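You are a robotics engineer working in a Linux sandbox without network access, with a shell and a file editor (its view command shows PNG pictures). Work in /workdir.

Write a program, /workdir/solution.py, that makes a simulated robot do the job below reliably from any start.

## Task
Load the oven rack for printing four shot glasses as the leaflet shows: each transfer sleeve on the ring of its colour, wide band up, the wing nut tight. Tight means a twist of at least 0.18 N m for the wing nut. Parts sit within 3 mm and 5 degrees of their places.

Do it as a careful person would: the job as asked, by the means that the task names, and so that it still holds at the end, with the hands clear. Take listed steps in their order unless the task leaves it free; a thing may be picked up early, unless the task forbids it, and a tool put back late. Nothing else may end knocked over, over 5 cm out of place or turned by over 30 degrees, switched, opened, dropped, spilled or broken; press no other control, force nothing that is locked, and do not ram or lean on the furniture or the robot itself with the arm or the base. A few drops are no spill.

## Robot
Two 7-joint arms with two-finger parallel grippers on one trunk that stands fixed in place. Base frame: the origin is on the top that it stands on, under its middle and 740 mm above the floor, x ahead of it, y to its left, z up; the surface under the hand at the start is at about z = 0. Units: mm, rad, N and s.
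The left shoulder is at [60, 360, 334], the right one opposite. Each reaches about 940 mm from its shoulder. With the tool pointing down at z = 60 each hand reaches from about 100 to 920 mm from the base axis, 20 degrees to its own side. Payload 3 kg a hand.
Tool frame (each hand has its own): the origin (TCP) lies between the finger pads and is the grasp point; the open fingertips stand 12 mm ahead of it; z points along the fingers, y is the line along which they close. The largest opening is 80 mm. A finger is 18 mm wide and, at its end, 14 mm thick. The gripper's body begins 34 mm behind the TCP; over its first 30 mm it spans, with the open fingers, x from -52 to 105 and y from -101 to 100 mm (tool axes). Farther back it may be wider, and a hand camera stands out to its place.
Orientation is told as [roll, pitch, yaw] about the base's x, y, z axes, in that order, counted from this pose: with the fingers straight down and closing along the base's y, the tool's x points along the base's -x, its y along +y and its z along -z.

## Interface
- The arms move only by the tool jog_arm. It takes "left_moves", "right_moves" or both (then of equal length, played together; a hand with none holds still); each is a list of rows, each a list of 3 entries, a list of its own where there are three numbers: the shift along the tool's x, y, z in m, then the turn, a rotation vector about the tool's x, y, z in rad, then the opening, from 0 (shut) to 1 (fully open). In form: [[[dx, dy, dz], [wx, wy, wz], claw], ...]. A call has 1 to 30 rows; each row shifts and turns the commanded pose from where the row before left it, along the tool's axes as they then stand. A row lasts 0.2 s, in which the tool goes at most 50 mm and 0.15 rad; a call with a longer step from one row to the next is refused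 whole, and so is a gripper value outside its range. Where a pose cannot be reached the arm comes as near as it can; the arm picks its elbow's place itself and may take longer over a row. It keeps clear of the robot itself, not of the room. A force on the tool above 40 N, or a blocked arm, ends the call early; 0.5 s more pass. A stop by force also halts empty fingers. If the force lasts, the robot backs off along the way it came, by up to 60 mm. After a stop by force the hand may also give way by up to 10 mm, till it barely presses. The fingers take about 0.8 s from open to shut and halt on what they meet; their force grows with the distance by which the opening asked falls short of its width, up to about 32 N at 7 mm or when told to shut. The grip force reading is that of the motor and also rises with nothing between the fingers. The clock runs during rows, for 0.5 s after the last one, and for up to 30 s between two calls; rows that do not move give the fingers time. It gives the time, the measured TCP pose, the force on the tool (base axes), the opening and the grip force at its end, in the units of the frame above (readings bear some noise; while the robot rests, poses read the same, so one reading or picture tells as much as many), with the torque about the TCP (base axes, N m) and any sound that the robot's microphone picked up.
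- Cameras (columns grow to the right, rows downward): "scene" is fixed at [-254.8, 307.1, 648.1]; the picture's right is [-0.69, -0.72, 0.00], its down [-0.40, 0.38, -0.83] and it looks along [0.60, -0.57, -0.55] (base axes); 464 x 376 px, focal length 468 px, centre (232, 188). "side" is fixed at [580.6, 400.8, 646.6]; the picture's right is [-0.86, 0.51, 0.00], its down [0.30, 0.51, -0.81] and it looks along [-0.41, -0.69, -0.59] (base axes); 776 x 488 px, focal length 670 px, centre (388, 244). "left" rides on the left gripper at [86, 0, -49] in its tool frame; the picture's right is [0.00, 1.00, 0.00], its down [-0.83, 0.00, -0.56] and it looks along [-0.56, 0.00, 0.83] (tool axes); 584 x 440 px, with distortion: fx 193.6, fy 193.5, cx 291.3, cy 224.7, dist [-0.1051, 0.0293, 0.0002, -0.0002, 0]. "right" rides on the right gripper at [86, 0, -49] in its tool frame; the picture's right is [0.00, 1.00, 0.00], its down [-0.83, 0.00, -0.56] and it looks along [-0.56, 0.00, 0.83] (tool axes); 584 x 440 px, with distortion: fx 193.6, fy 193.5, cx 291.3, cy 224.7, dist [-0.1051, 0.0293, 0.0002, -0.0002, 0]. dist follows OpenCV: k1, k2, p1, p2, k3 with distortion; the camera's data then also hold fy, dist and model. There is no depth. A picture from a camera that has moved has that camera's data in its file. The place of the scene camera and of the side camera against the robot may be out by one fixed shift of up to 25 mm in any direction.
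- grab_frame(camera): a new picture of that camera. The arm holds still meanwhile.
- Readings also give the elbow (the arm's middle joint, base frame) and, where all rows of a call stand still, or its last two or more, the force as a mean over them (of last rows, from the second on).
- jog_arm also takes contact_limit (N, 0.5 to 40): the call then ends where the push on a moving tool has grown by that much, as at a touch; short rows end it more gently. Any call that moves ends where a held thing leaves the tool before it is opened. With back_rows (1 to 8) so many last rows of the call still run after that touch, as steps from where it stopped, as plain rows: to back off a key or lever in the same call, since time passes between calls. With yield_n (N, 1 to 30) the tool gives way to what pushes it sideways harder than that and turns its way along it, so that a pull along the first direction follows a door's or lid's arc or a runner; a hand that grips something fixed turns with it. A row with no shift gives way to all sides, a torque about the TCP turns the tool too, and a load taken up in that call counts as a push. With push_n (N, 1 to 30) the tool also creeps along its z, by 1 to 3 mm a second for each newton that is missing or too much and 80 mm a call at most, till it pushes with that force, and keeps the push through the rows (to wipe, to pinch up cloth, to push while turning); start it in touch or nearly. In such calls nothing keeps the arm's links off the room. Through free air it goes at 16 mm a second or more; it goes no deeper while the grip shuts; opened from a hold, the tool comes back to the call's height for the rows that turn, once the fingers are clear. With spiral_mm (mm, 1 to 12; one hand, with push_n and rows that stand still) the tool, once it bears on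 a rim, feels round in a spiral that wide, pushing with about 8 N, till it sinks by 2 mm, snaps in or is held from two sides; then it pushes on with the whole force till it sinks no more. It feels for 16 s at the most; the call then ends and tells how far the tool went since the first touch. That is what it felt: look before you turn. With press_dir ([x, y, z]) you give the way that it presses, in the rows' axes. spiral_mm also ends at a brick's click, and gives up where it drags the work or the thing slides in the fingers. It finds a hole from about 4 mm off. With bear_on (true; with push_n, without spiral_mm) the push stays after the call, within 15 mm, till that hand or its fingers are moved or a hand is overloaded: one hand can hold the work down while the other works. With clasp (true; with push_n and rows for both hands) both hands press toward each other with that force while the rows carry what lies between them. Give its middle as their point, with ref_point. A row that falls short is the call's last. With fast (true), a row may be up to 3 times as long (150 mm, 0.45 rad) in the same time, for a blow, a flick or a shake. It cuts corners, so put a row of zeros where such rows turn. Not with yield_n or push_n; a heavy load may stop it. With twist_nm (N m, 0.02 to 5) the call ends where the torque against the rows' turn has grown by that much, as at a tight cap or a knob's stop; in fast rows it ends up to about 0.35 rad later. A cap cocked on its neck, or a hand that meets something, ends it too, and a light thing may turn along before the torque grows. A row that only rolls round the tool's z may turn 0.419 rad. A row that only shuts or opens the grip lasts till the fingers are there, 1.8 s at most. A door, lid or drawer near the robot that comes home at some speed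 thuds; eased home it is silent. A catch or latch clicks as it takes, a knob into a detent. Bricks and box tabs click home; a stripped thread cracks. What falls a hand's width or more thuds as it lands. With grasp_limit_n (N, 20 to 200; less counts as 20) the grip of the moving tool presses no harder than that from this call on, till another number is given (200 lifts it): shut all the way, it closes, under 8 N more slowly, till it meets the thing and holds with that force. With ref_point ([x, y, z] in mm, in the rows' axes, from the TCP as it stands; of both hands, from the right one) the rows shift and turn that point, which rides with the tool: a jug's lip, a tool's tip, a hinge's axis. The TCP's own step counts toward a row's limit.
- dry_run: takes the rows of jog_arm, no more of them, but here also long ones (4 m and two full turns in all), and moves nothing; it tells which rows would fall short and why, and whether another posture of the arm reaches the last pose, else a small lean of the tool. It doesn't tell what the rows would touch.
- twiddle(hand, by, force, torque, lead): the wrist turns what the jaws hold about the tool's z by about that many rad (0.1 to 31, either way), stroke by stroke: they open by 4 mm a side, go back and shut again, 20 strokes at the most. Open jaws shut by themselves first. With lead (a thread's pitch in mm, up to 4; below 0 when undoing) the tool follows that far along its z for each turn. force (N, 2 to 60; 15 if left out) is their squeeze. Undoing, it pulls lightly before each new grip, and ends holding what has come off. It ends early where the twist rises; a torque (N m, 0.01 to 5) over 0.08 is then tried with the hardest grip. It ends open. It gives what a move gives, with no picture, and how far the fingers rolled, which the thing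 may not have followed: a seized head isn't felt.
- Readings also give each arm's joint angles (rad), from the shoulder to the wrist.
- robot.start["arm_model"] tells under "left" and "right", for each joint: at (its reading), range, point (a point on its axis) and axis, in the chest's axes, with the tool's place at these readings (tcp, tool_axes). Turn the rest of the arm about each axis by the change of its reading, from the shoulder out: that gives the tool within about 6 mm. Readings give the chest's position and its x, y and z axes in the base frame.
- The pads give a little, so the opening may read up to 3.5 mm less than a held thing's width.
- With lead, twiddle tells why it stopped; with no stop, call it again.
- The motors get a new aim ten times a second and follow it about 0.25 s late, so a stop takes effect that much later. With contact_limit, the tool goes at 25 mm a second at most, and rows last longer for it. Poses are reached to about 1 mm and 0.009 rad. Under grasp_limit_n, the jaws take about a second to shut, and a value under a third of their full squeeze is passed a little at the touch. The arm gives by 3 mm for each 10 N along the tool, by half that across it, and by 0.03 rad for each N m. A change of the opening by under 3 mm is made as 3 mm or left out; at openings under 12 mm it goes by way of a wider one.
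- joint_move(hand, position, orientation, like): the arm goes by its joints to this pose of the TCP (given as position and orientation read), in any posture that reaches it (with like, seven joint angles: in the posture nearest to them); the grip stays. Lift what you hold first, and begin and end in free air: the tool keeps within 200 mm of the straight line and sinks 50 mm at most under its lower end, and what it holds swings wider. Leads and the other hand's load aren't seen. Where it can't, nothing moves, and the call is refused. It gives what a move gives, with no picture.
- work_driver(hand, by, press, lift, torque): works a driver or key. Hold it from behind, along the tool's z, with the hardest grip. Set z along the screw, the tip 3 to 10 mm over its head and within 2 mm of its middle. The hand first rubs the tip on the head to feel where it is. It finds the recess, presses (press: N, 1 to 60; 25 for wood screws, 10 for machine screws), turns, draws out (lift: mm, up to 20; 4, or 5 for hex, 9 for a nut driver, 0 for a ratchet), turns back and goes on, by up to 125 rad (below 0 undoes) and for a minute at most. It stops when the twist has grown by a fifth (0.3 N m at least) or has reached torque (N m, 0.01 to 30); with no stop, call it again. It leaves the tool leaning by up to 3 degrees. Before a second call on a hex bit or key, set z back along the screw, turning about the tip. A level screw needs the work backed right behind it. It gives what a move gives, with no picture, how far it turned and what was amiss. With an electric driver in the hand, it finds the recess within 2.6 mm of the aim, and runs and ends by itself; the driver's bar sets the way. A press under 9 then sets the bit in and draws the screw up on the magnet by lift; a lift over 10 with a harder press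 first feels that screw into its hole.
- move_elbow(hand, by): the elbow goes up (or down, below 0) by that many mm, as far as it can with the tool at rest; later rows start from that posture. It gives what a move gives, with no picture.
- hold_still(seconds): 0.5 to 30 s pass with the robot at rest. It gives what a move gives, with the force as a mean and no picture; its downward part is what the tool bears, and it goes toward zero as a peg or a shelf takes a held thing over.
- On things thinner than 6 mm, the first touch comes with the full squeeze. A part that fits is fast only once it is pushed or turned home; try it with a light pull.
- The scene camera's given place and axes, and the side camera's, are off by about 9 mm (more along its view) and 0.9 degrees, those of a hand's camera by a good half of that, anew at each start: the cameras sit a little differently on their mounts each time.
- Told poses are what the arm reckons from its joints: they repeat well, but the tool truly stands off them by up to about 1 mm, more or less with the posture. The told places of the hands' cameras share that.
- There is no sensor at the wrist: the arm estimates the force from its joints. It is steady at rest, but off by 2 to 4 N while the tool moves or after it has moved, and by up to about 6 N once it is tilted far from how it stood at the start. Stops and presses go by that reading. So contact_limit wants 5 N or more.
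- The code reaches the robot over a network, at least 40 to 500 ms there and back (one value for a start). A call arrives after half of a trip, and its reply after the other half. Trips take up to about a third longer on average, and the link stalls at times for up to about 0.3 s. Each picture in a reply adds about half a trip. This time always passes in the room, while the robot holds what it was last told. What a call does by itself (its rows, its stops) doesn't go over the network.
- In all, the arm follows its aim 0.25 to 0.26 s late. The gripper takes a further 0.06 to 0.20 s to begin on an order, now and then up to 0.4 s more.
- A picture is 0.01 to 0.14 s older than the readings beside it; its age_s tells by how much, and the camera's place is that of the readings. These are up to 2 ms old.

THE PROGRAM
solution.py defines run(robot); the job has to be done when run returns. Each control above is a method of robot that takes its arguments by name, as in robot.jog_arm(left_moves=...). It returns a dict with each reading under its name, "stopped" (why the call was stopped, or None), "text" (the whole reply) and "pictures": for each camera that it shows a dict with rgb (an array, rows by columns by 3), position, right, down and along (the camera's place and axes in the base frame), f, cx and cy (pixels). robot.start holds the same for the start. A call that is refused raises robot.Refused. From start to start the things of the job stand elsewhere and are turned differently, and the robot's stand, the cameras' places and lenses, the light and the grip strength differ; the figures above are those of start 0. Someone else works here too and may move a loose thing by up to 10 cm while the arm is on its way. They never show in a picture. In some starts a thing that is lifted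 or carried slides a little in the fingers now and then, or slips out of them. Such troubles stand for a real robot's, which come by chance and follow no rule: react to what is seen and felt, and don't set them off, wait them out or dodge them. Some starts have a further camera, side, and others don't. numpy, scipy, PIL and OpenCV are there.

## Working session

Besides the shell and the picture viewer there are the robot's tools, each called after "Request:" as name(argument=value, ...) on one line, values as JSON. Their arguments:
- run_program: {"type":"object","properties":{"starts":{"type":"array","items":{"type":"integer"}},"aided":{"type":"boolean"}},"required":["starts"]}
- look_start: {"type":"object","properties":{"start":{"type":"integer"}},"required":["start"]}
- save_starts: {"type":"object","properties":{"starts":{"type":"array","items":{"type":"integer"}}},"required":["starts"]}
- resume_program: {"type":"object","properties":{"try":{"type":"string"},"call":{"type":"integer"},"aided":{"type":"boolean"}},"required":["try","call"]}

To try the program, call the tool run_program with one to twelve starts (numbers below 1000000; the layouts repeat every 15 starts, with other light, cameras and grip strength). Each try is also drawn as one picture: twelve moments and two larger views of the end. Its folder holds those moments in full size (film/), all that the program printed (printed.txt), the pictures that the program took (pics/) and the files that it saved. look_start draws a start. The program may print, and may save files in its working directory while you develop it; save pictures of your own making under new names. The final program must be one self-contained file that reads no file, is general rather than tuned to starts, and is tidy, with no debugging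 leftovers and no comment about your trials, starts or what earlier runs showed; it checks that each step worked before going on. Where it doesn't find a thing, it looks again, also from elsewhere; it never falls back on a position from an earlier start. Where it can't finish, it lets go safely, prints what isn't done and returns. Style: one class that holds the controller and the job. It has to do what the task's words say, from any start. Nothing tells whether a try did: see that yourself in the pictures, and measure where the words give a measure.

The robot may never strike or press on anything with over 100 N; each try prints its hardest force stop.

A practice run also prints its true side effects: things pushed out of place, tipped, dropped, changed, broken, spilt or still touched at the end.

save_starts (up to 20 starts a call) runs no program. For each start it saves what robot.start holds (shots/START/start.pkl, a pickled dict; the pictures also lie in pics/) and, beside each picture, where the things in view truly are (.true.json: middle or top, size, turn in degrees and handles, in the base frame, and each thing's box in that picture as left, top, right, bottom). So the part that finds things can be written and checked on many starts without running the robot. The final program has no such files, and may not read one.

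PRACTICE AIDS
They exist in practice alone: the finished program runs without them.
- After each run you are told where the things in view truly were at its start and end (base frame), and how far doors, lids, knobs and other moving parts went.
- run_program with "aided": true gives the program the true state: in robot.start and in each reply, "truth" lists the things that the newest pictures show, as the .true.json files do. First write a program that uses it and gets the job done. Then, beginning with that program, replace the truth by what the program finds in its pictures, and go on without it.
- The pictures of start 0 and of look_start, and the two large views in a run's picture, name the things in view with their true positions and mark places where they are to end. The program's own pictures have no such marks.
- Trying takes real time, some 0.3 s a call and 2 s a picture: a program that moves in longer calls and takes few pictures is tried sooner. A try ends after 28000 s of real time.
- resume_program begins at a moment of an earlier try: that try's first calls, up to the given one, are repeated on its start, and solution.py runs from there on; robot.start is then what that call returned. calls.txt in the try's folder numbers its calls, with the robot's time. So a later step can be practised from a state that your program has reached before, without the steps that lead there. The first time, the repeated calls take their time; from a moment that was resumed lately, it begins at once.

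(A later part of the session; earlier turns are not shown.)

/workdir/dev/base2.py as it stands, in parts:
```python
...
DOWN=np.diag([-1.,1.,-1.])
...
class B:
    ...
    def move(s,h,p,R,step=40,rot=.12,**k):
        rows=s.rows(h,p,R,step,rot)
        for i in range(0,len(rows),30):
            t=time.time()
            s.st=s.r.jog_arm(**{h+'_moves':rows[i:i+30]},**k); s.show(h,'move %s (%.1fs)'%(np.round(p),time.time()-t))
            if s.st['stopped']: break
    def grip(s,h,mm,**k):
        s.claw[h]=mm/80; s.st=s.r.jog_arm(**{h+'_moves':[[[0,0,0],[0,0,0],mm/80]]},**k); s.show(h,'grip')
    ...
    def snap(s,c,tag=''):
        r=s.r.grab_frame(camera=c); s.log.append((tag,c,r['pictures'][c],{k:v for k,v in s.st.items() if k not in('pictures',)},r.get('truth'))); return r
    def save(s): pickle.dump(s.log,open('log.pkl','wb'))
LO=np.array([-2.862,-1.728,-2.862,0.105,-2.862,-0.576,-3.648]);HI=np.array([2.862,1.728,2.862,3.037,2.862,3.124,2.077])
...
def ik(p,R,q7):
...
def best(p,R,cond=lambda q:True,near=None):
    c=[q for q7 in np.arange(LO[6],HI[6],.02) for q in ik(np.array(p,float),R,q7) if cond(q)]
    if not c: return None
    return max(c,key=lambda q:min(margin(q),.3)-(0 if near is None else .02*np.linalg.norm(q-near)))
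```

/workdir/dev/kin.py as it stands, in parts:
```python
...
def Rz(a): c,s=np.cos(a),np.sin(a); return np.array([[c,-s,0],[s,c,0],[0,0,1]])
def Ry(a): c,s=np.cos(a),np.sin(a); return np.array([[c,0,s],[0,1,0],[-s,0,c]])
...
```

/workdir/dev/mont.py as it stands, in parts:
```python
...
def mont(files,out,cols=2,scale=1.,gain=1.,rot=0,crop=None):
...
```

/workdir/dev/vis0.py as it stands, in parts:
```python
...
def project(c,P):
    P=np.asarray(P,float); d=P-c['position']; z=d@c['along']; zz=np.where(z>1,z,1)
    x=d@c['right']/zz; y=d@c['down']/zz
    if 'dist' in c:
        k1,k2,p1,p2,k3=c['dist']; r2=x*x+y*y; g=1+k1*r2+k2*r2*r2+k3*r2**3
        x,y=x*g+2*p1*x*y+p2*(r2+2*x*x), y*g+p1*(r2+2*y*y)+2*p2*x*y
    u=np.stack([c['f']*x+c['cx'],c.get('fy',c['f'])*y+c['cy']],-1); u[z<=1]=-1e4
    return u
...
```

```bash
cd /workdir/runs/004_start6; head -20 printed.txt | cut -c1-420; cd pics; ls *.png; python3 /workdir/dev/mont.py $(ls *.png | grep -v ^000) -c 3 -g 1.3 -o /workdir/tmp/a.png
```

```text
move [500 150 380] (0.5s) t 1.8 left [499.4, 149.6, 379.6] [-0.004, 0.0, 0.0] q [0.48, -0.215, -0.031, 2.187, -0.005, 1.168, 0.45] F [0.9, 0.7, -1.3] T [0.03, -0.11, 0.03] w 80.0 0.1 stop None []
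want [-0.24  -0.765  0.213  2.905  0.298  0.607 -0.268]
jm [ 430 -380  320] t 3.2 right [430.1, -380.2, 319.6] [0.0, -0.401, -0.005] q [-0.248, -0.766, 0.223, 2.906, 0.309, 0.606, -0.271] F [4.1, -0.6, 0.1] T [0.24, 0.19, 0.02] w 80.0 0.0 stop None []
want [ 0.289 -0.584 -0.159  2.715  2.626 -0.345 -2.588]
jm [ 400 -380  300] t 7.2 right [400.0, -380.1, 300.2] [0.005, -0.704, -0.005] q [0.346, -0.597, -0.178, 2.733, 2.525, -0.354, -2.466] F [2.1, 0.7, 2.1] T [0.18, 0.26, -0.05] w 80.0 0.0 stop None []
want [ 0.516 -0.365 -0.448  2.765  2.762 -0.486  0.392]
jm [ 320 -380  200] t 12.1 right [320.2, -379.7, 199.9] [-0.001, 0.246, 3.14] q [0.527, -0.363, -0.459, 2.763, 2.763, -0.489, 0.393] F [2.5, 1.4, 1.1] T [0.0, 0.27, 0.03] w 80.0 0.1 stop None []
want [ 0.944 -0.212 -0.907  2.787  2.797 -0.512  0.352]
jm [ 270 -380  150] t 13.8 right [270.0, -379.9, 150.0] [-0.003, 0.003, 3.141] q [0.913, -0.209, -0.883, 2.787, 2.812, -0.508, 0.332] F [3.6, 2.0, -1.1] T [0.16, 0.29, -0.02] w 80.0 0.1 stop None []
dry [270, -380, 200] right hand would fall short: row 3, 4, 5, 6 (row 3: joint 5, 6 at its end (1 is at the shoulder); short by 6.0 mm and 0.0 rad; no clear posture reaches the last pose from here; it does with the tool turned by [0.192, -0.192, 0.0] rad about the base axes)
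dry [150, -360, 150] right hand would fall short: row 6, 9, 10, 11, 12, 13 (row 6: the arm would meet the robot's body; short by 10.0 mm and 0.0 rad; no clear posture reaches the last pose from here)
dry [190, -358, 150] right hand would fall short: row 6 (row 6: the arm would meet the robot's body; short by 9.0 mm and 0.0 rad; no clear posture reaches the last pose from here; it does with the tool turned by [0.262, 0.0, 0.0] rad about the base axes)
dry [198, -444, 150] right hand would fall short: row 6 (row 6: the arm would meet the robot's body; short by 4.0 mm and 0.0 rad; another posture of the arm reaches the last pose)
dry [130, -490, 150] right hand would fall short: row 6, 11, 14, 17, 18 (row 6: the arm would meet the robot's body; short by 9.0 mm and 0.0 rad; no clear posture reaches the last pose from here; it does with the tool turned by [0.524, 0.0, 0.0] rad about the base axes)
dry [450, -380, 150] right hand would fall short: row 12, 15, 17 (row 12: joint 5, 6 at its end (1 is at the shoulder); short by 9.0 mm and 0.017 rad; another posture of the arm reaches the last pose)
dry [198, -444, 70] right hand would fall short: row 6, 7, 8, 9, 10, 11, 12, 13 (row 6: the arm would meet the robot's body; short by 8.0 mm and 0.0 rad; another posture of the arm reaches the last pose)
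dry [190, -358, 70] right hand would fall short: row 6, 7, 8, 9, 10, 11, 12 (row 6: the arm would meet the robot's body; short by 8.0 mm and 0.0 rad; no clear posture reaches the last pose from here)
move [ 280 -440  150] (0.3s) t 16.1 right [279.4, -440.3, 150.3] [-0.002, -0.003, 3.141] q [1.059, -0.255, -1.244, 2.728, 2.67, -0.552, 0.236] F [0.3, 0.5, -1.3] T [0.09, 0.13, -0.09] w 80.0 0.1 stop None []
move [ 280 -440  150] (0.2s) t 16.9 right [280.4, -440.0, 150.0] [0.002, -0.004, 3.14] q [1.065, -0.248, -1.248, 2.724, 2.674, -0.55, 0.237] F [0.4, 0.0, 0.2] T [0.09, 0.09, -0.08] w 80.0 0.1 stop None []
move [ 198 -444  150] (0.3s) t 18.0 right [228.9, -442.2, 149.3] [0.007, 0.005, 3.14] q [0.717, -0.386, -0.922, 2.904, 2.527, -0.559, 0.372] F [2.7, -1.1, -0.5] T [0.3, 0.09, -0.09] w 80.0 0.1 stop None []
000_left.png
000_right.png
000_scene.png
000_side.png
005_scene.png
007_scene.png
009_scene.png
010_right.png
011_side.png
023_scene.png
024_right.png
026_right.png
030_right.png
032_right.png
033_scene.png
```

View /workdir/tmp/a.png

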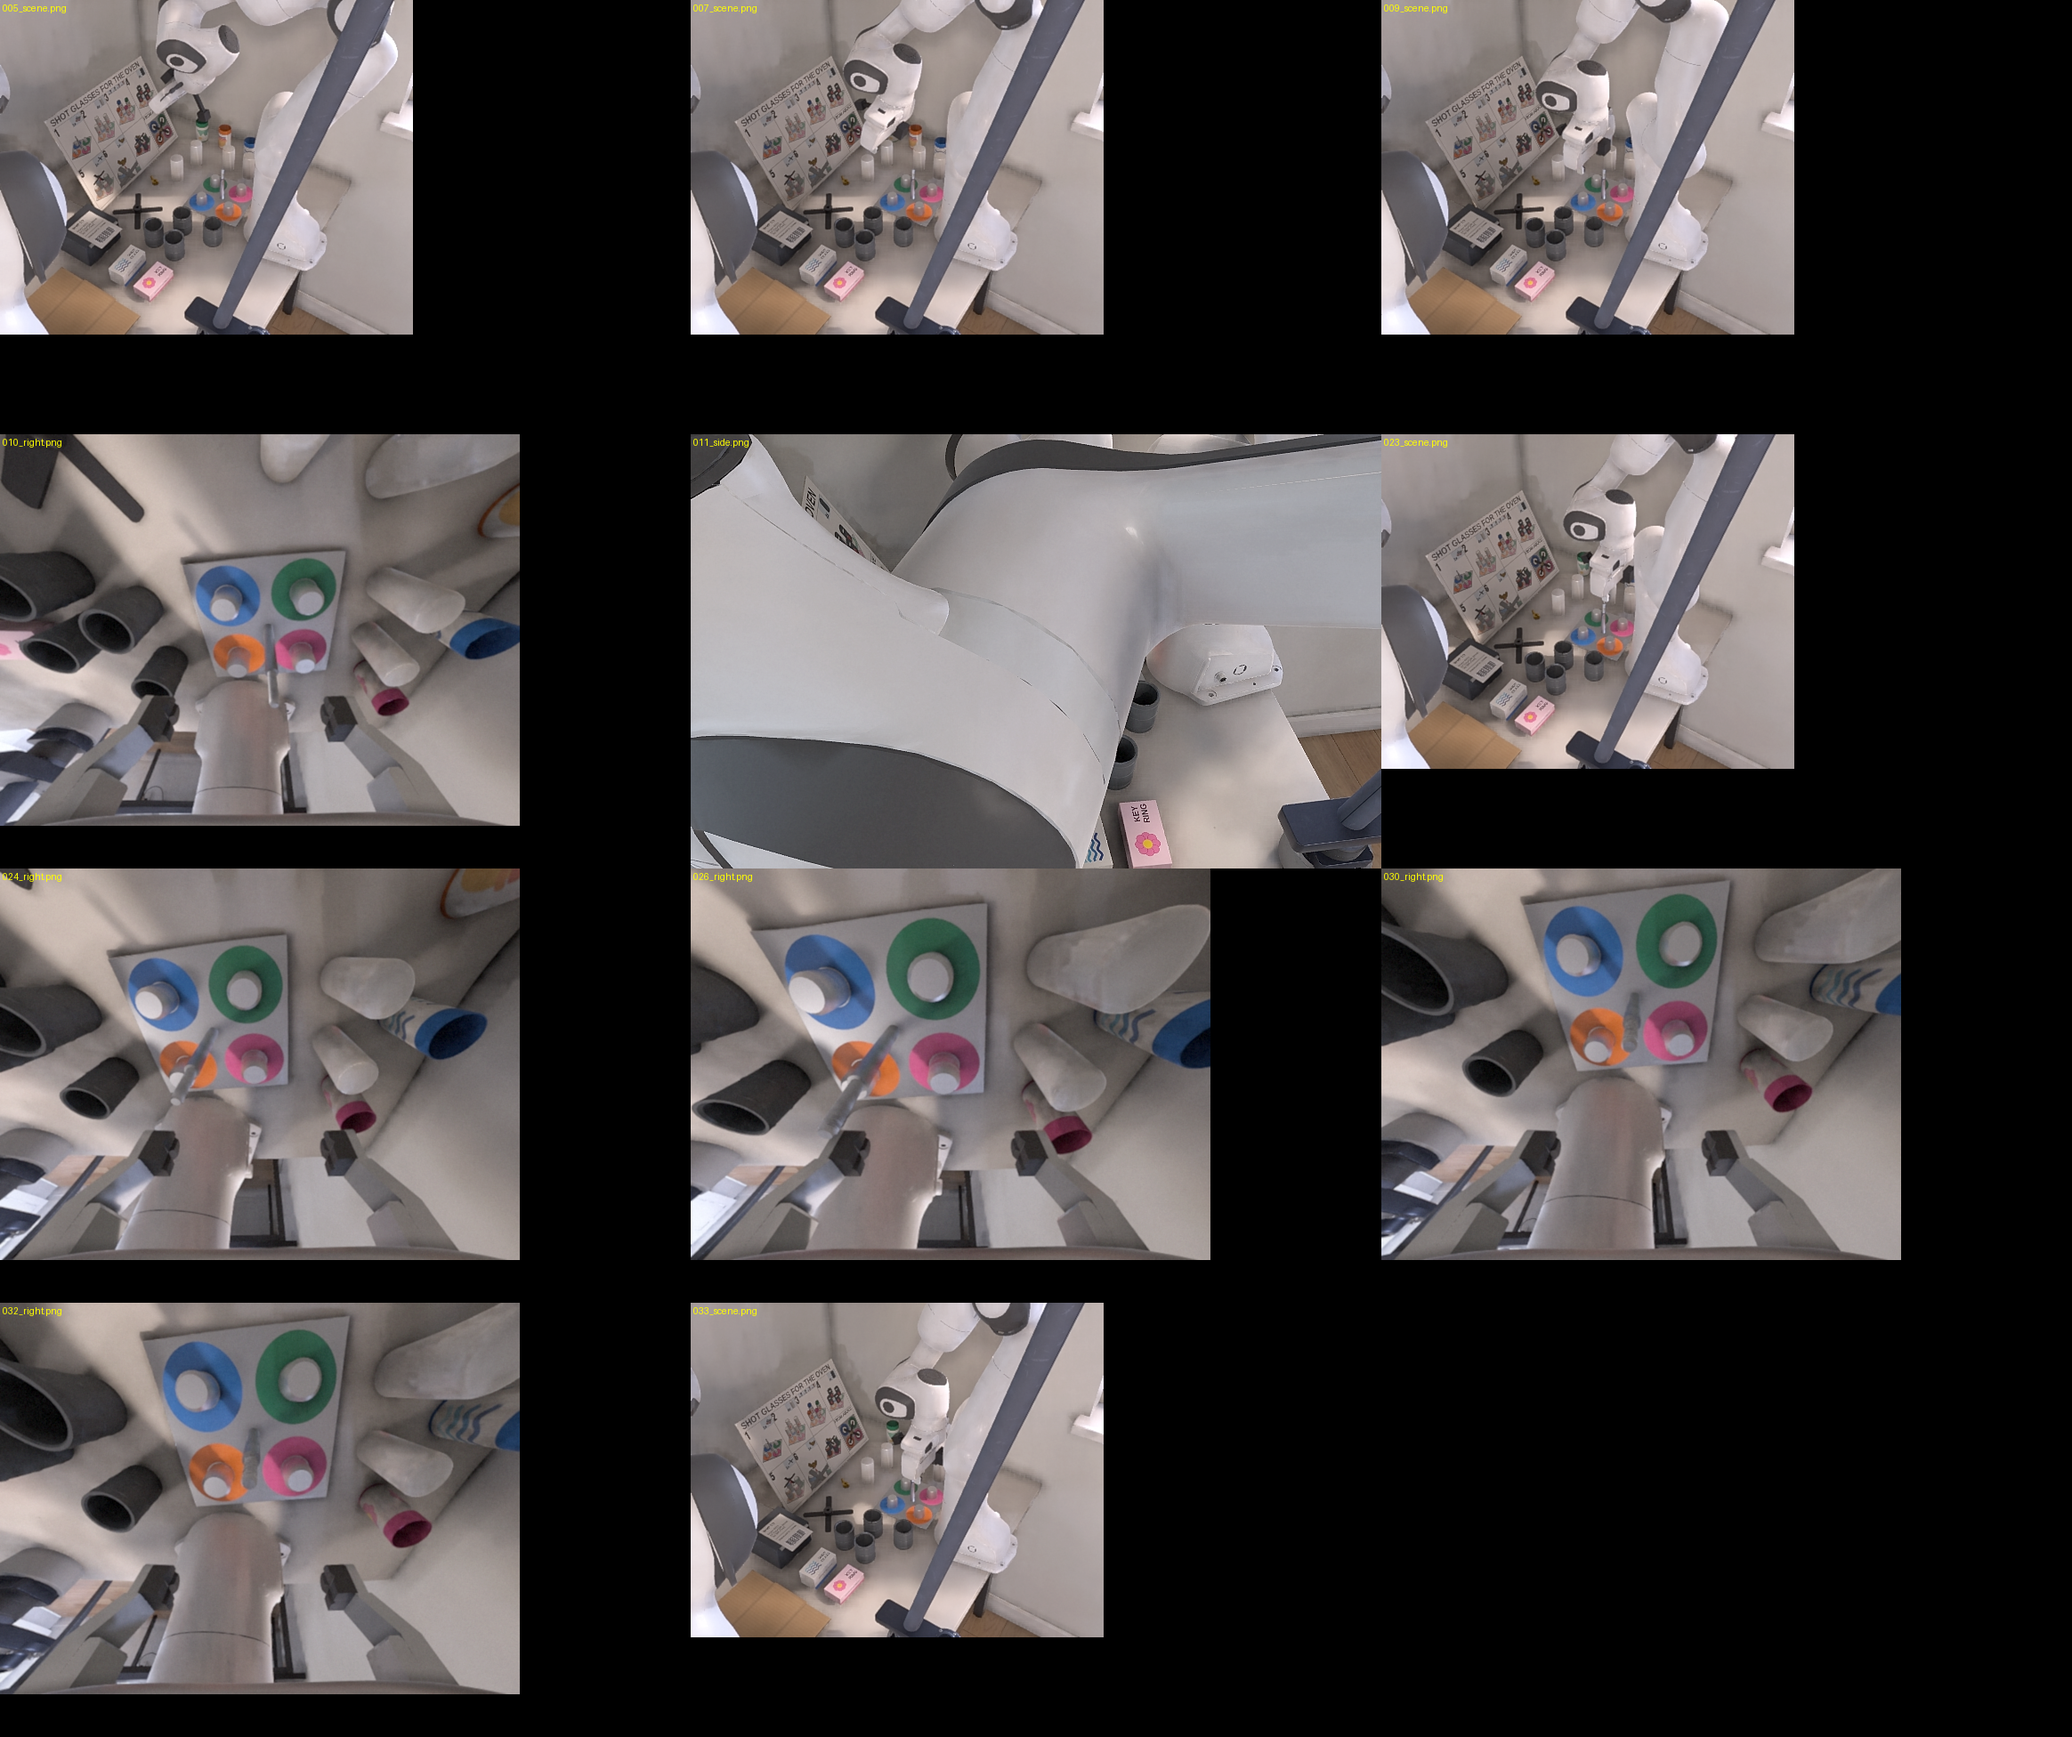

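```bash
cd /workdir/dev; cat > body.py <<'EOF'
from kin import *
def chain(a,b,n):
    a=np.array(a,float);b=np.array(b,float)
    return [a+(b-a)*t for t in np.linspace(0,1,n)]
# frame index: 0 base,1..7 links; spheres x,y,z,r
LINKS={
0: chain([0,0,-320,72],[0,0,-215,58],4)+chain([-80,0,-300,75],[-30,0,-260,62],2),
1: chain([0,0,-190,56],[0,0,-110,56],4)+chain([0,-20,-75,56],[0,-72,0,57],4)+chain([0,-40,0,56],[0,0,0,56],2),
2: chain([0,0,190,56],[0,0,110,56],4)+chain([0,20,75,56],[0,72,0,57],4)+chain([0,40,0,56],[0,0,0,56],2),
3: chain([0,0,200,56],[0,0,240,56],2)+chain([30,20,272,56],[82.5,56,316,56],3)+[np.array([82.5,20,316,56])],
4: chain([0,-56,0,56],[0,-10,0,56],2)+chain([-30,-35,30,56],[-82.5,0,85,56],3)+[np.array([-82.5,0,120,56])],
5: chain([0,0,-240,56],[0,20,-195,50],2)+chain([0,55,-160,40],[0,88,-60,36],4)+chain([0,80,0,50],[0,55,0,50],2),
6: chain([0,0,0,50],[-88,0,0,50],4)+chain([-88,0,-35,48],[-88,0,25,46],2)+[np.array([0,-10,0,48])],
7: chain([0,0,-140,46],[0,0,-125,46],2)+chain([0,-45,-124,25],[0,-66,-122,22],2)+chain([0,-72,-85,31],[0,75,-85,31],7)+chain([0,-78,-57,23],[0,78,-57,23],7)+chain([-42,-15,-45,12],[-42,15,-45,12],3)+chain([-42,-15,-62,12],[-42,15,-62,12],3)+chain([40,0,-80,9],[75,0,-65,9],3)+[np.array([93,0,-58,21])],
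}
LINKS={k:np.array(v) for k,v in LINKS.items()}
def frames(q):
    R1=Rz(q[0]);R2=R1@Ry(q[1]);R3=R2@Rz(q[2]); e=S+R3@[82.5,0,316]
    R4=R3@Ry(q[3]); w=e+R4@[-82.5,0,384]; R5=R4@Rz(q[4]); R6=R5@Ry(q[5]); R7=R6@Rz(q[6]); p=w+R6@[-88,0,207]
    return [(np.eye(3),S),(R1,S),(R2,S),(R3,S),(R4,e),(R5,w),(R6,w),(R7,p)]
def spheres(q,hand='right',mirror=True):
    F=frames(q); out={}
    for k,v in LINKS.items():
        c=v[:,:3]
        if hand=='left' and not mirror: c=c*[1,-1,1]
        c=c@F[k][0].T+F[k][1]
        if hand=='left': c=c*[1,-1,1]
        out[k]=np.c_[c,v[:,3]]
    return out
def gap(A,B): return (np.linalg.norm(A[:,None,:3]-B[None,:,:3],axis=2)-A[:,None,3]-B[None,:,3]).min()
def selfgap(q,all=False):
    s=spheres(q); g={(i,j):gap(s[i],s[j]) for i in (0,1,2) for j in (5,6,7)}
    return g if all else min(g.values())
if __name__=='__main__':
    for q in ([0.717,-0.386,-0.922,2.904,2.527,-0.559,0.372],[0.546,-0.155,-0.89,2.897,2.791,-0.365,-0.01],[0.234,-0.344,-0.595,2.95,2.745,-0.513,0.017],[0.286,-0.377,-0.393,3.009,2.843,-0.501,0.183],[0.913,-0.209,-0.883,2.787,2.812,-0.508,0.332]):
        print({k:round(v) for k,v in selfgap(q,True).items()})
    from vis0 import *; from mont import mont
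    ims=[]
    def draw(c,st):
        sc=2
        im=cv2.resize(c['rgb'],None,fx=sc,fy=sc,interpolation=cv2.INTER_CUBIC)
        for h in ('left','right'):
            for k,v in spheres(st[h+'_joint angles'],h,False).items():
                for s in v:
                    d=(s[:3]-c['position'])@c['along']
                    if d<130: continue
                    u=(project(c,s[None,:3])[0]+.5)*sc
                    cv2.circle(im,(int(u[0]),int(u[1])),int(sc*c['f']*s[3]/d),[(255,0,0),(0,255,0),(0,0,255),(255,255,0)][k%4],1)
        return im
    for s in (1,7):
        d=pickle.load(open(f'/workdir/shots/{s}/start.pkl','rb')); ims.append(draw(d['pictures']['side'],d)[:,200:1368])
    L=pickle.load(open('/workdir/runs/003_start0/log.pkl','rb'))
    for tag,cn,c,st,_ in L:
        if tag=='hand': ims.append(draw(c,st))
    mont(ims,'/workdir/tmp/a.png',2,.85,1.2)
EOF
python3 body.py
```

```text
{(0, 5): 266, (0, 6): 179, (0, 7): 92, (1, 5): 118, (1, 6): 19, (1, 7): 29, (2, 5): 85, (2, 6): 82, (2, 7): 90}
{(0, 5): 239, (0, 6): 147, (0, 7): 69, (1, 5): 113, (1, 6): 14, (1, 7): 40, (2, 5): 86, (2, 6): 71, (2, 7): 91}
{(0, 5): 248, (0, 6): 163, (0, 7): 70, (1, 5): 114, (1, 6): 16, (1, 7): 26, (2, 5): 79, (2, 6): 57, (2, 7): 65}
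{(0, 5): 231, (0, 6): 150, (0, 7): 51, (1, 5): 103, (1, 6): 12, (1, 7): 17, (2, 5): 71, (2, 6): 34, (2, 7): 43}
{(0, 5): 286, (0, 6): 195, (0, 7): 114, (1, 5): 139, (1, 6): 49, (1, 7): 58, (2, 5): 99, (2, 6): 106, (2, 7): 113}
```

View /workdir/tmp/a.png

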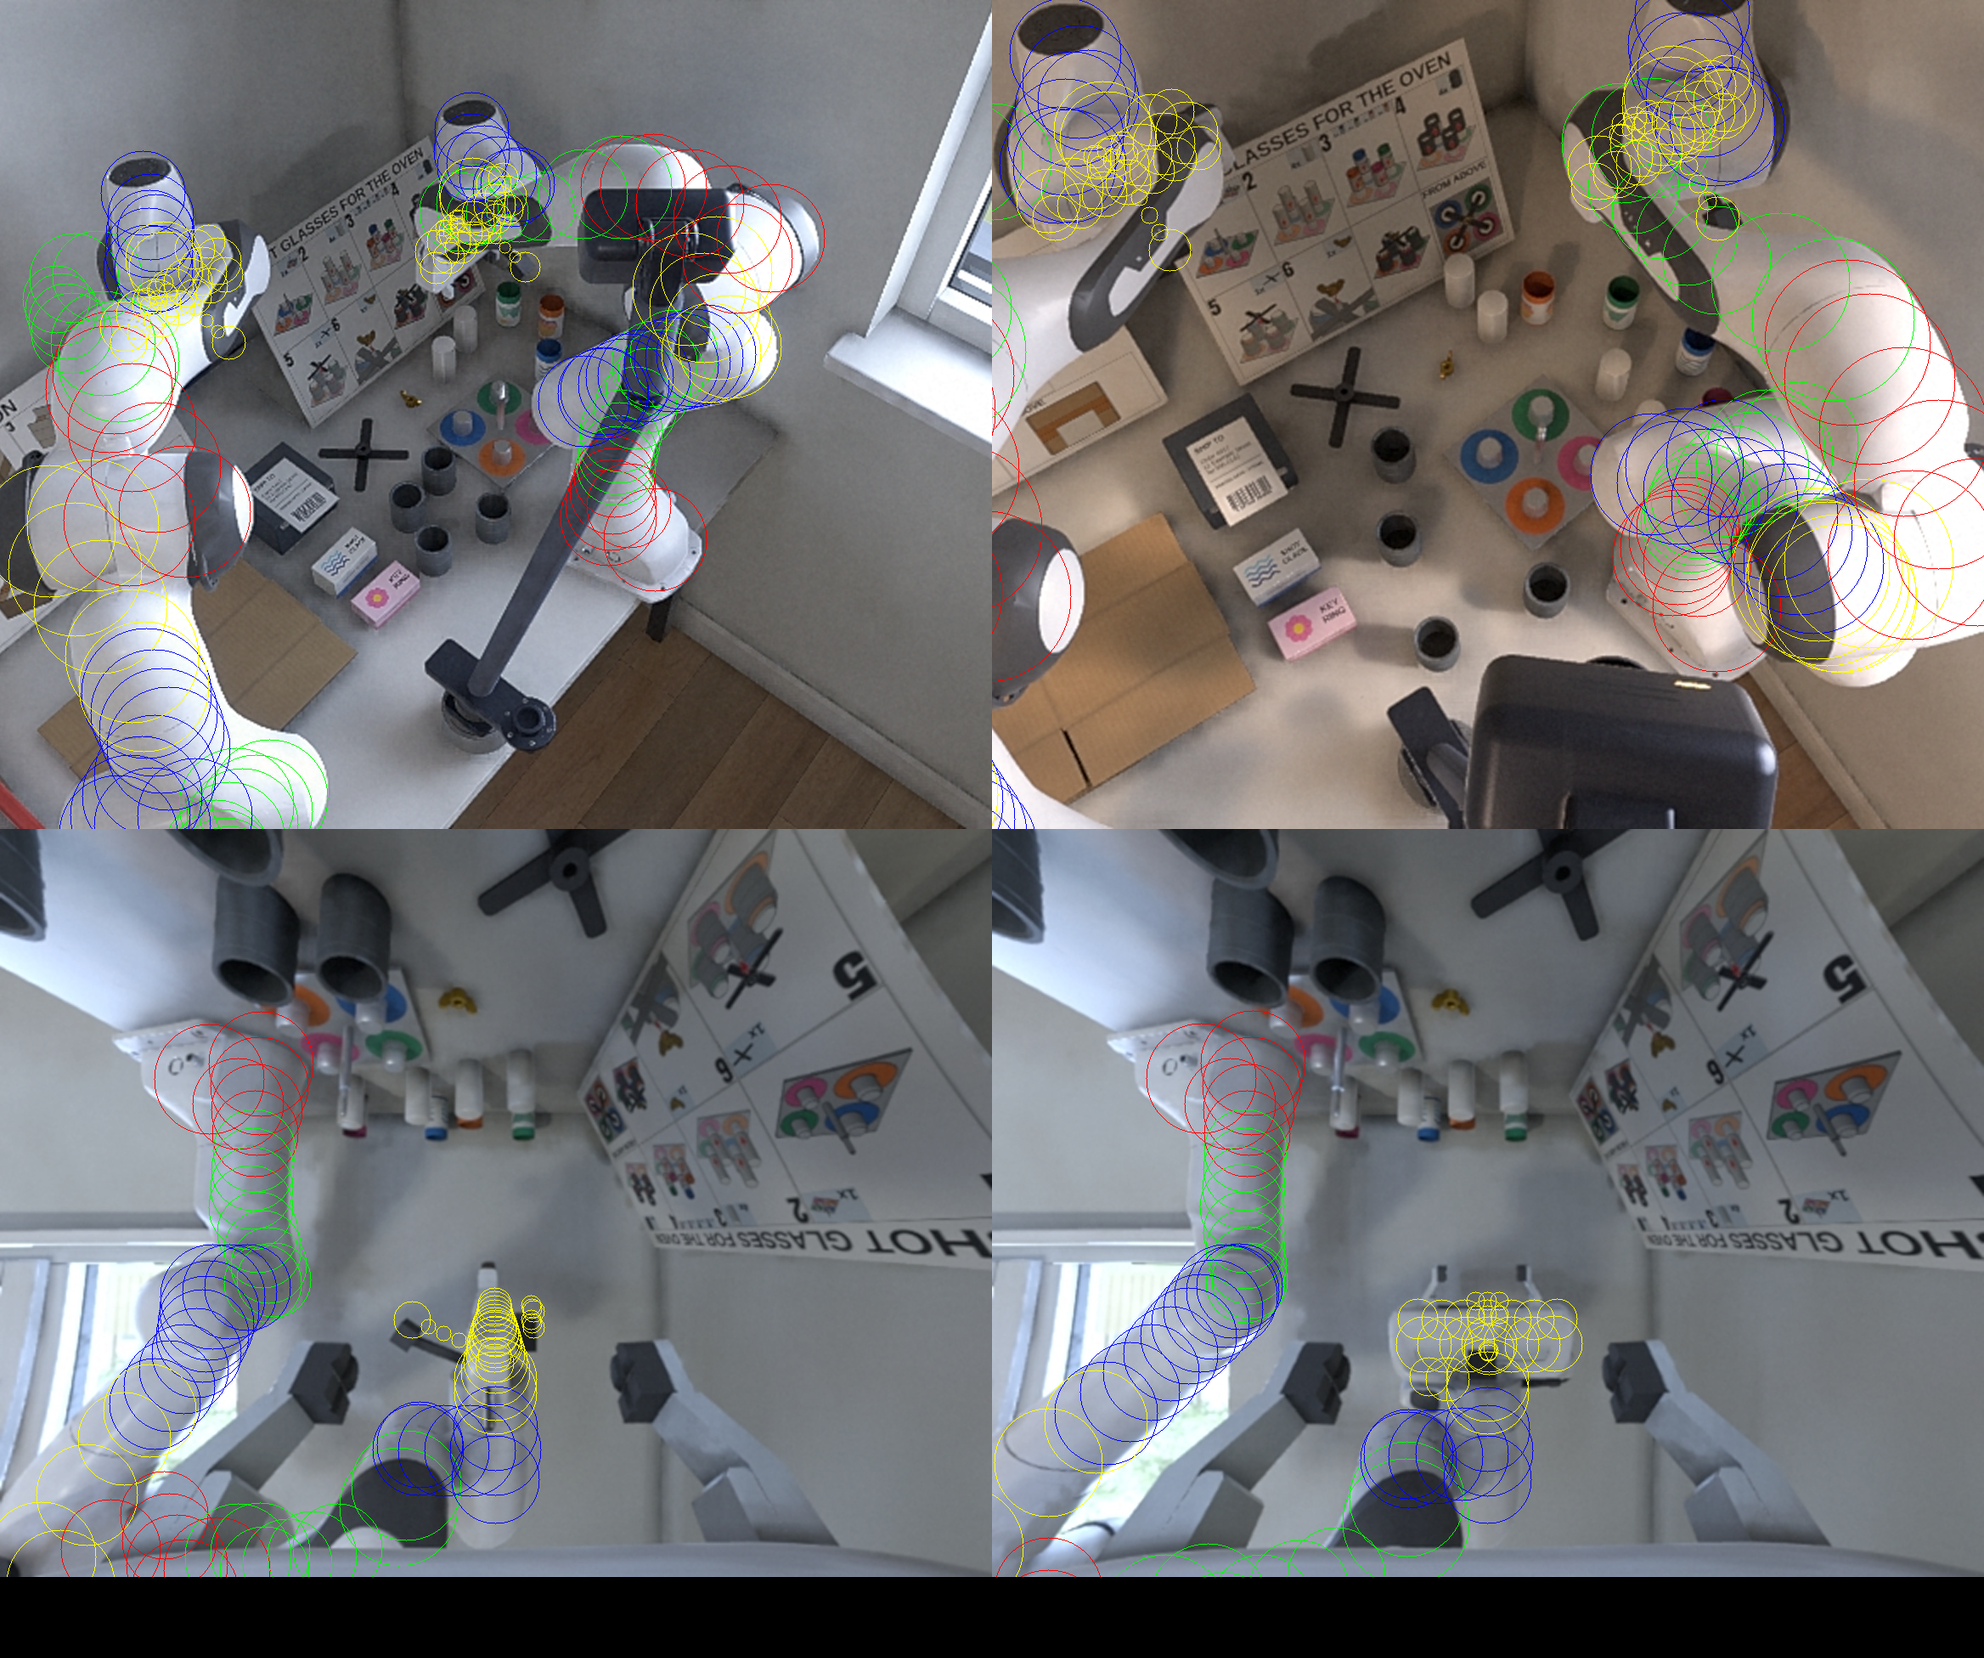

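```bash
cd /workdir/dev; sed -i 's/chain(\[-88,0,-35,48\],\[-88,0,25,46\],2)/chain([-88,0,-52,46],[-88,0,25,46],3)/' body.py; cat > reach2.py <<'EOF'
from body import *
import sys
def margin(q): return np.minimum(q-LO,HI-q).min()
for t in (0,5,10,-5):
  print('tilt(inward +)',t)
  for r in (130,145,160,175,190,210):
    row=[]
    for z in (55,70,85,100,115,130,145,160):
        p=np.array([60+r,-360,z]); R=Ry(np.radians(t))@Rz(np.pi)@DOWN; best=(-99,None)
        for q7 in np.arange(-1.6,1.6,.02):
            for q in ik(p,R,q7):
                g=selfgap(q)
                if g>best[0] and margin(q)>.005: best=(g,q)
        row.append('%4.0f(%5.2f)'%(best[0],best[1][0]) if best[1] is not None else '    --     ')
    print('  r',r,' '.join(row))
EOF
python3 reach2.py
```

```text
tilt(inward +) 0
  r 130   15( 0.03)  -26(-1.04)  -14(-0.87)   -1(-0.66)     --          --          --         9( 2.61)
  r 145   30( 0.03)   15( 0.63)  -21( 1.93)    3( 2.35)    9( 2.48)   13(-0.61)   16( 2.56)   20( 2.58)
  r 160   44( 0.10)   40( 0.46)  -14( 1.46)    3( 2.14)   15( 2.37)   21( 2.47)   26( 2.52)   31( 2.55)
  r 175   59(-0.27)   59(-2.75)   16( 1.04)    3( 1.83)   18( 2.21)   28(-0.77)   35( 2.45)   41(-0.64)
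  r 190   74(-0.11)   76(-2.80)   45(-2.36)   15(-1.45)   20( 1.96)   32(-0.94)   41( 2.34)   48( 2.41)
  r 210   94(-0.29)   96(-2.84)   78( 0.58)   48( 2.10)   32(-1.48)   38(-1.20)   49( 2.15)   58( 2.28)
tilt(inward +) 5
  r 130   19( 0.37)   22( 2.52)  -17(-1.84)  -17( 1.95)   -4( 2.25)    3( 2.36)    9( 2.43)     --     
  r 145   34(-2.78)   37(-0.59)    8( 1.05)  -11(-1.46)   -1( 2.07)   10( 2.26)   18( 2.36)     --     
  r 160   49(-2.74)   52( 0.55)   33(-0.84)    4(-1.73)    5( 1.87)   16(-1.01)   26(-0.87)     --     
  r 175   64( 0.36)   67(-0.48)   56( 0.69)   27( 1.15)   15(-1.51)   21( 1.94)   32( 2.13)     --     
  r 190   79(-2.83)   81(-0.48)   75(-2.53)   50( 0.96)   32( 1.38)   31(-1.74)   39( 1.98)     --     
  r 210   99(-0.47)  101(-0.45)  100(-2.63)   81( 0.76)   61( 1.08)   50(-1.43)   51( 1.71)     --     
tilt(inward +) 10
  r 130   24(-0.34)   26( 2.30)   25( 0.81)   -4(-1.83)  -10( 1.74)   -1( 2.02)     --          --     
  r 145   39( 0.30)   41( 0.68)   43(-0.73)   17( 1.12)    3( 1.50)    7(-1.28)     --          --     
  r 160   54(-0.38)   56( 0.62)   58( 0.71)   39( 0.96)   21( 1.34)   18( 1.47)     --          --     
  r 175   69(-2.81)   71( 0.52)   73( 0.64)   60( 0.84)   41( 1.16)   32( 1.49)     --          --     
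  r 190   83( 0.38)   86( 0.49)   87( 0.62)   81( 0.73)   63( 1.02)   51(-1.84)     --          --     
  r 210  103( 0.58)  106( 0.55)  107(-0.62)  106( 0.65)   91(-2.30)     --          --          --     
tilt(inward +) -5
  r 130     --          --          --          --          --          --          --          --     
  r 145   -1(-0.62)   21(-0.13)     --          --          --          --          --          --     
  r 160   28(-0.38)   28( 0.34)   17(-0.52)   23(-0.46)   21(-0.46)   21(-0.46)   22( 2.68)   24( 2.68)
  r 175   48(-0.23)   47( 0.22)    7(-0.84)   27(-0.58)   30(-0.52)   31( 2.64)   33( 2.65)   36(-0.48)
  r 190   66(-0.13)   64(-0.17)   -5(-1.76)   25(-0.81)   35( 2.50)   40( 2.58)   43( 2.61)   47( 2.63)
  r 210   87(-0.06)   83( 0.16)   45( 0.76)   18( 1.80)   37( 2.25)   47( 2.41)   53(-0.66)   58( 2.53)
```

```bash
cd /workdir; cat dev/base2.py > solution.py; cat >> solution.py <<'EOF'
def run(robot):
    b=B(robot)
    b.move('left',[500,150,380],DOWN)
    def truth(name):
        print([ (t['centre'],t['size'],t['tilt']) for t in b.st['truth'] if name in t['name']])
    show=np.array([400,-200,260.])
    def inspect(xy,top,g,yaw,widths,tag):
        R=Rz(yaw)@DOWN
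        b.move('right',[*xy,200],R); b.move('right',[*xy,top+30],R); b.snap('right',tag)
        b.move('right',[*xy,top-g],R,20); b.move('right',[*xy,top-g],R,20); b.snap('right',tag)
        for w in widths:
            b.grip('right',w); b.st=robot.hold_still(seconds=.5); b.show('right')
        b.snap('right',tag)
        b.move('right',[*xy,200],R,20); b.snap('right',tag)
        b.move('right',show,Rz(-np.pi/2)@Ry(1.3)@DOWN); b.snap('right',tag); b.snap('left',tag)
        b.move('right',show,Rz(-np.pi/2)@Ry(.3)@DOWN); b.snap('left',tag)
        b.move('right',[*xy,200],R); b.move('right',[*xy,top-g+1],R,20); b.grip('right',80); b.move('right',[*xy,200],R); truth(tag)
    b.move('left',[400,40,300],Rz(-np.pi/2)@Ry(-.8)@DOWN)
    inspect([446,-367],80,8,-.6,[44,40,36,32,0],'glass')
    inspect([370,-455],74,8,-1.57,[48,44,41,38,35,30,0],'sunrise')
    inspect([299,-148],64,8,-.6,[58,54,51,48,45,40,0],'wrap')
    b.save()
EOF
```

```text
(no output)
```

Request:
run_program(starts=[0], aided=true)

```text
start 0: the program ran to its end; ended at 112 s after 94 calls; force stops 0; side effects: none; picture: runs/005_start0/film.png
truly, at the start (base frame, mm): oven rack middle [234.0, -286.0, 59.0], turned -90.0 degrees; white shot glass middle [179.0, -428.0, 40.0], turned -70.0 degrees; sunrise transfer sleeve middle [370.0, -455.0, 37.0], turned -89.0 degrees; silicone wrap middle [223.0, -147.0, 32.0], turned -76.0 degrees; white shot glass middle [292.0, -414.0, 40.0], turned -76.0 degrees; flower transfer sleeve middle [160.0, -494.0, 37.0], turned -84.0 degrees; silicone wrap middle [106.0, -93.0, 32.0], turned -85.0 degrees; white shot glass middle [446.0, -367.0, 40.0], turned -96.0 degrees; mountain transfer sleeve middle [464.0, -524.0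, 37.0], turned -86.0 degrees; silicone wrap middle [299.0, -148.0, 32.0], turned -80.0 degrees; white shot glass middle [371.0, -392.0, 40.0], turned -81.0 degrees; wave transfer sleeve middle [302.0, -522.0, 37.0], turned -15.0 degrees; silicone wrap middle [275.0, -54.0, 32.0], turned -96.0 degrees; hold-down cross middle [456.0, -108.0, 8.0], turned -102.0 degrees; wing nut middle [369.0, -242.0, 11.0], turned -18.0 degrees; shipping label middle [412.0, 35.0, 75.0], turned -90.0 degrees
truly, at the end (base frame, mm): oven rack middle [234.0, -286.0, 59.0], turned -90.0 degrees; white shot glass middle [179.0, -428.0, 40.0], turned -70.0 degrees; sunrise transfer sleeve middle [371.0, -456.0, 37.0], turned -89.0 degrees; silicone wrap middle [223.0, -147.0, 32.0], turned -76.0 degrees; white shot glass middle [292.0, -414.0, 40.0], turned -76.0 degrees; flower transfer sleeve middle [160.0, -494.0, 37.0], turned -84.0 degrees; silicone wrap middle [106.0, -93.0, 32.0], turned -85.0 degrees; white shot glass middle [446.0, -366.0, 40.0], turned -96.0 degrees; mountain transfer sleeve middle [464.0, -524.0, 37.0], turned -86.0 degrees; silicone wrap middle [300.0, -148.0, 32.0], turned -84.0 degrees; white shot glass middle [371.0, -392.0, 40.0], turned -81.0 degrees; wave transfer sleeve middle [302.0, -522.0, 37.0], turned -15.0 degrees; silicone wrap middle [275.0, -54.0, 32.0], turned -96.0 degrees; hold-down cross middle [456.0, -108.0, 8.0], turned -102.0 degrees; wing nut middle [369.0, -242.0, 11.0], turned -18.0 degrees; shipping label middle [412.0, 35.0, 75.0], turned -90.0 degrees
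.4] [0.003, 0.003, -0.604] q [-1.51, -0.188, 2.459, 2.885, 0.859, 0.161, 0.712] F [-0.1, 0.5, 1.4] T [-0.03, -0.04, 0.18] w 44.5 1.5 stop None []
grip t 91.2 right [298.7, -148.2, 55.4] [0.003, 0.003, -0.604] q [-1.51, -0.188, 2.459, 2.885, 0.859, 0.161, 0.712] F [-0.1, 0.7, 1.6] T [-0.03, -0.05, 0.17] w 39.2 3.1 stop None []
 t 92.3 right [298.7, -148.2, 55.4] [0.003, 0.003, -0.604] q [-1.51, -0.188, 2.459, 2.885, 0.857, 0.161, 0.712] F [-0.1, 0.6, 1.5] T [-0.02, -0.06, 0.17] w 39.2 3.2 stop None []
grip t 94.0 right [298.7, -148.1, 55.6] [0.003, 0.004, -0.602] q [-1.508, -0.187, 2.459, 2.887, 0.857, 0.161, 0.712] F [-0.6, 0.4, 1.1] T [-0.07, -0.05, 0.17] w 25.7 31.3 stop None []
 t 95.0 right [298.7, -148.1, 55.6] [0.003, 0.004, -0.602] q [-1.508, -0.187, 2.459, 2.887, 0.857, 0.161, 0.714] F [-0.8, 0.6, 1.2] T [-0.08, -0.06, 0.17] w 25.7 31.7 stop None []
move [ 299 -148  200] (2.3s) t 98.2 right [299.4, -147.8, 200.4] [-0.003, -0.005, -0.602] q [-0.202, -0.853, 1.075, 2.873, 0.899, 1.0, 0.684] F [-0.3, 1.0, -0.7] T [-0.08, 0.01, -0.03] w 25.7 31.1 stop None []
move [ 400. -200.  260.] (1.9s) t 101.7 right [400.2, -200.4, 259.3] [-0.014, 1.306, -1.59] q [-0.501, -0.239, 0.422, 2.777, 1.41, 1.475, 0.579] F [0.0, -0.2, -0.9] T [-0.38, 0.31, 0.13] w 25.6 31.0 stop None []
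move [ 400. -200.  260.] (1.3s) t 104.3 right [400.3, -199.3, 259.2] [0.007, 0.295, -1.567] q [-0.508, -0.688, 0.845, 2.724, 0.934, 1.066, 1.255] F [1.3, -0.4, 0.0] T [-0.09, 0.24, 0.18] w 25.6 31.2 stop None []
move [ 299 -148  200] (1.3s) t 106.8 right [298.2, -149.2, 201.3] [0.002, 0.01, -0.599] q [-0.143, -0.792, 1.004, 2.885, 0.841, 0.956, 0.716] F [0.8, 0.7, 0.6] T [-0.14, 0.16, 0.11] w 25.6 30.8 stop None []
move [ 299 -148   57] (1.2s) t 109.0 right [299.9, -147.5, 58.2] [-0.005, -0.004, -0.599] q [-1.131, -0.293, 2.136, 2.85, 1.07, 0.278, 0.569] F [-0.1, 1.1, -0.1] T [-0.23, -0.01, 0.09] w 25.6 31.3 stop None []
grip t 110.4 right [299.6, -147.4, 57.4] [-0.005, -0.003, -0.6] q [-1.134, -0.297, 2.142, 2.85, 1.079, 0.278, 0.565] F [0.2, 1.5, 0.3] T [-0.18, 0.01, 0.04] w 79.7 0.1 stop None []
move [ 299 -148  200] (0.6s) t 112.2 right [298.0, -149.0, 200.1] [0.002, 0.003, -0.601] q [-0.103, -0.756, 0.969, 2.894, 0.799, 0.915, 0.754] F [1.2, -0.4, -0.1] T [0.14, 0.11, 0.0] w 79.7 0.1 stop None []
[([223.0, -147.0, 32.0], [52.0, 51.0, 64.0], 0), ([106.0, -93.0, 32.0], [52.0, 51.0, 64.0], 0), ([300.0, -148.0, 32.0], [52.0, 51.0, 64.0], 0), ([275.0, -54.0, 32.0], [52.0, 51.0, 64.0], 0)]
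```

```bash
cd /workdir/runs/005_start0; grep -E "^( t|grip)" printed.txt | sed -E 's/q \[[^]]*\]//; s/T \[[^]]*\]//' | cut -c1-150 | grep -v ^grip; cd pics; python3 /workdir/dev/mont.py $(ls *.png | grep -v ^000) -c 4 -g 1.3 -s .9 -o /workdir/tmp/a.png
```

```text
 t 12.6 right [446.6, -367.5, 71.6] [0.005, 0.005, -0.602]  F [-0.3, 0.2, 0.0]  w 43.9 0.0 stop None []
 t 15.0 right [446.6, -367.5, 71.5] [0.005, 0.005, -0.602]  F [-0.2, 0.2, 0.0]  w 40.0 0.1 stop None []
 t 17.3 right [446.6, -367.5, 71.5] [0.005, 0.005, -0.602]  F [-0.2, 0.3, 0.0]  w 37.6 19.0 stop None []
 t 19.7 right [446.6, -367.5, 71.5] [0.005, 0.005, -0.602]  F [-0.2, 0.2, 0.1]  w 37.6 25.1 stop None []
 t 22.0 right [446.6, -367.5, 71.5] [0.005, 0.005, -0.602]  F [-0.1, 0.2, 0.1]  w 37.4 32.4 stop None []
 t 45.8 right [369.7, -454.5, 65.8] [0.009, 0.0, -1.573]  F [-0.2, -0.1, -0.5]  w 48.1 0.1 stop None []
 t 48.1 right [369.7, -454.5, 65.8] [0.009, 0.0, -1.573]  F [-0.2, -0.1, -0.5]  w 43.9 0.0 stop None []
 t 50.5 right [369.7, -454.5, 65.7] [0.009, 0.0, -1.573]  F [-0.2, 0.0, -0.5]  w 41.8 1.8 stop None []
 t 52.5 right [369.7, -454.5, 65.8] [0.009, 0.0, -1.573]  F [0.3, -0.4, 0.4]  w 40.9 13.7 stop None []
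 t 54.5 right [369.7, -454.5, 65.8] [0.007, 0.0, -1.573]  F [0.1, -0.2, 0.2]  w 40.5 24.1 stop None []
 t 56.9 right [369.7, -454.5, 65.8] [0.007, 0.0, -1.573]  F [0.3, -0.3, 0.0]  w 39.8 29.4 stop None []
 t 58.7 right [369.7, -454.5, 65.8] [0.007, 0.0, -1.573]  F [0.1, -0.3, 0.0]  w 39.8 28.8 stop None []
 t 81.5 right [298.6, -148.3, 55.3] [0.003, 0.003, -0.604]  F [-0.3, 1.1, 0.8]  w 57.8 0.0 stop None []
 t 83.8 right [298.6, -148.3, 55.3] [0.003, 0.003, -0.604]  F [-0.3, 1.1, 0.8]  w 53.6 0.1 stop None []
 t 86.2 right [298.7, -148.3, 55.3] [0.003, 0.003, -0.604]  F [0.0, 1.2, 1.1]  w 50.8 0.9 stop None []
 t 88.2 right [298.7, -148.2, 55.4] [0.003, 0.003, -0.604]  F [-0.1, 0.5, 1.1]  w 47.2 1.1 stop None []
 t 90.2 right [298.7, -148.2, 55.4] [0.003, 0.003, -0.604]  F [-0.1, 0.5, 1.4]  w 44.5 1.5 stop None []
 t 92.3 right [298.7, -148.2, 55.4] [0.003, 0.003, -0.604]  F [-0.1, 0.6, 1.5]  w 39.2 3.2 stop None []
 t 95.0 right [298.7, -148.1, 55.6] [0.003, 0.004, -0.602]  F [-0.8, 0.6, 1.2]  w 25.7 31.7 stop None []
```

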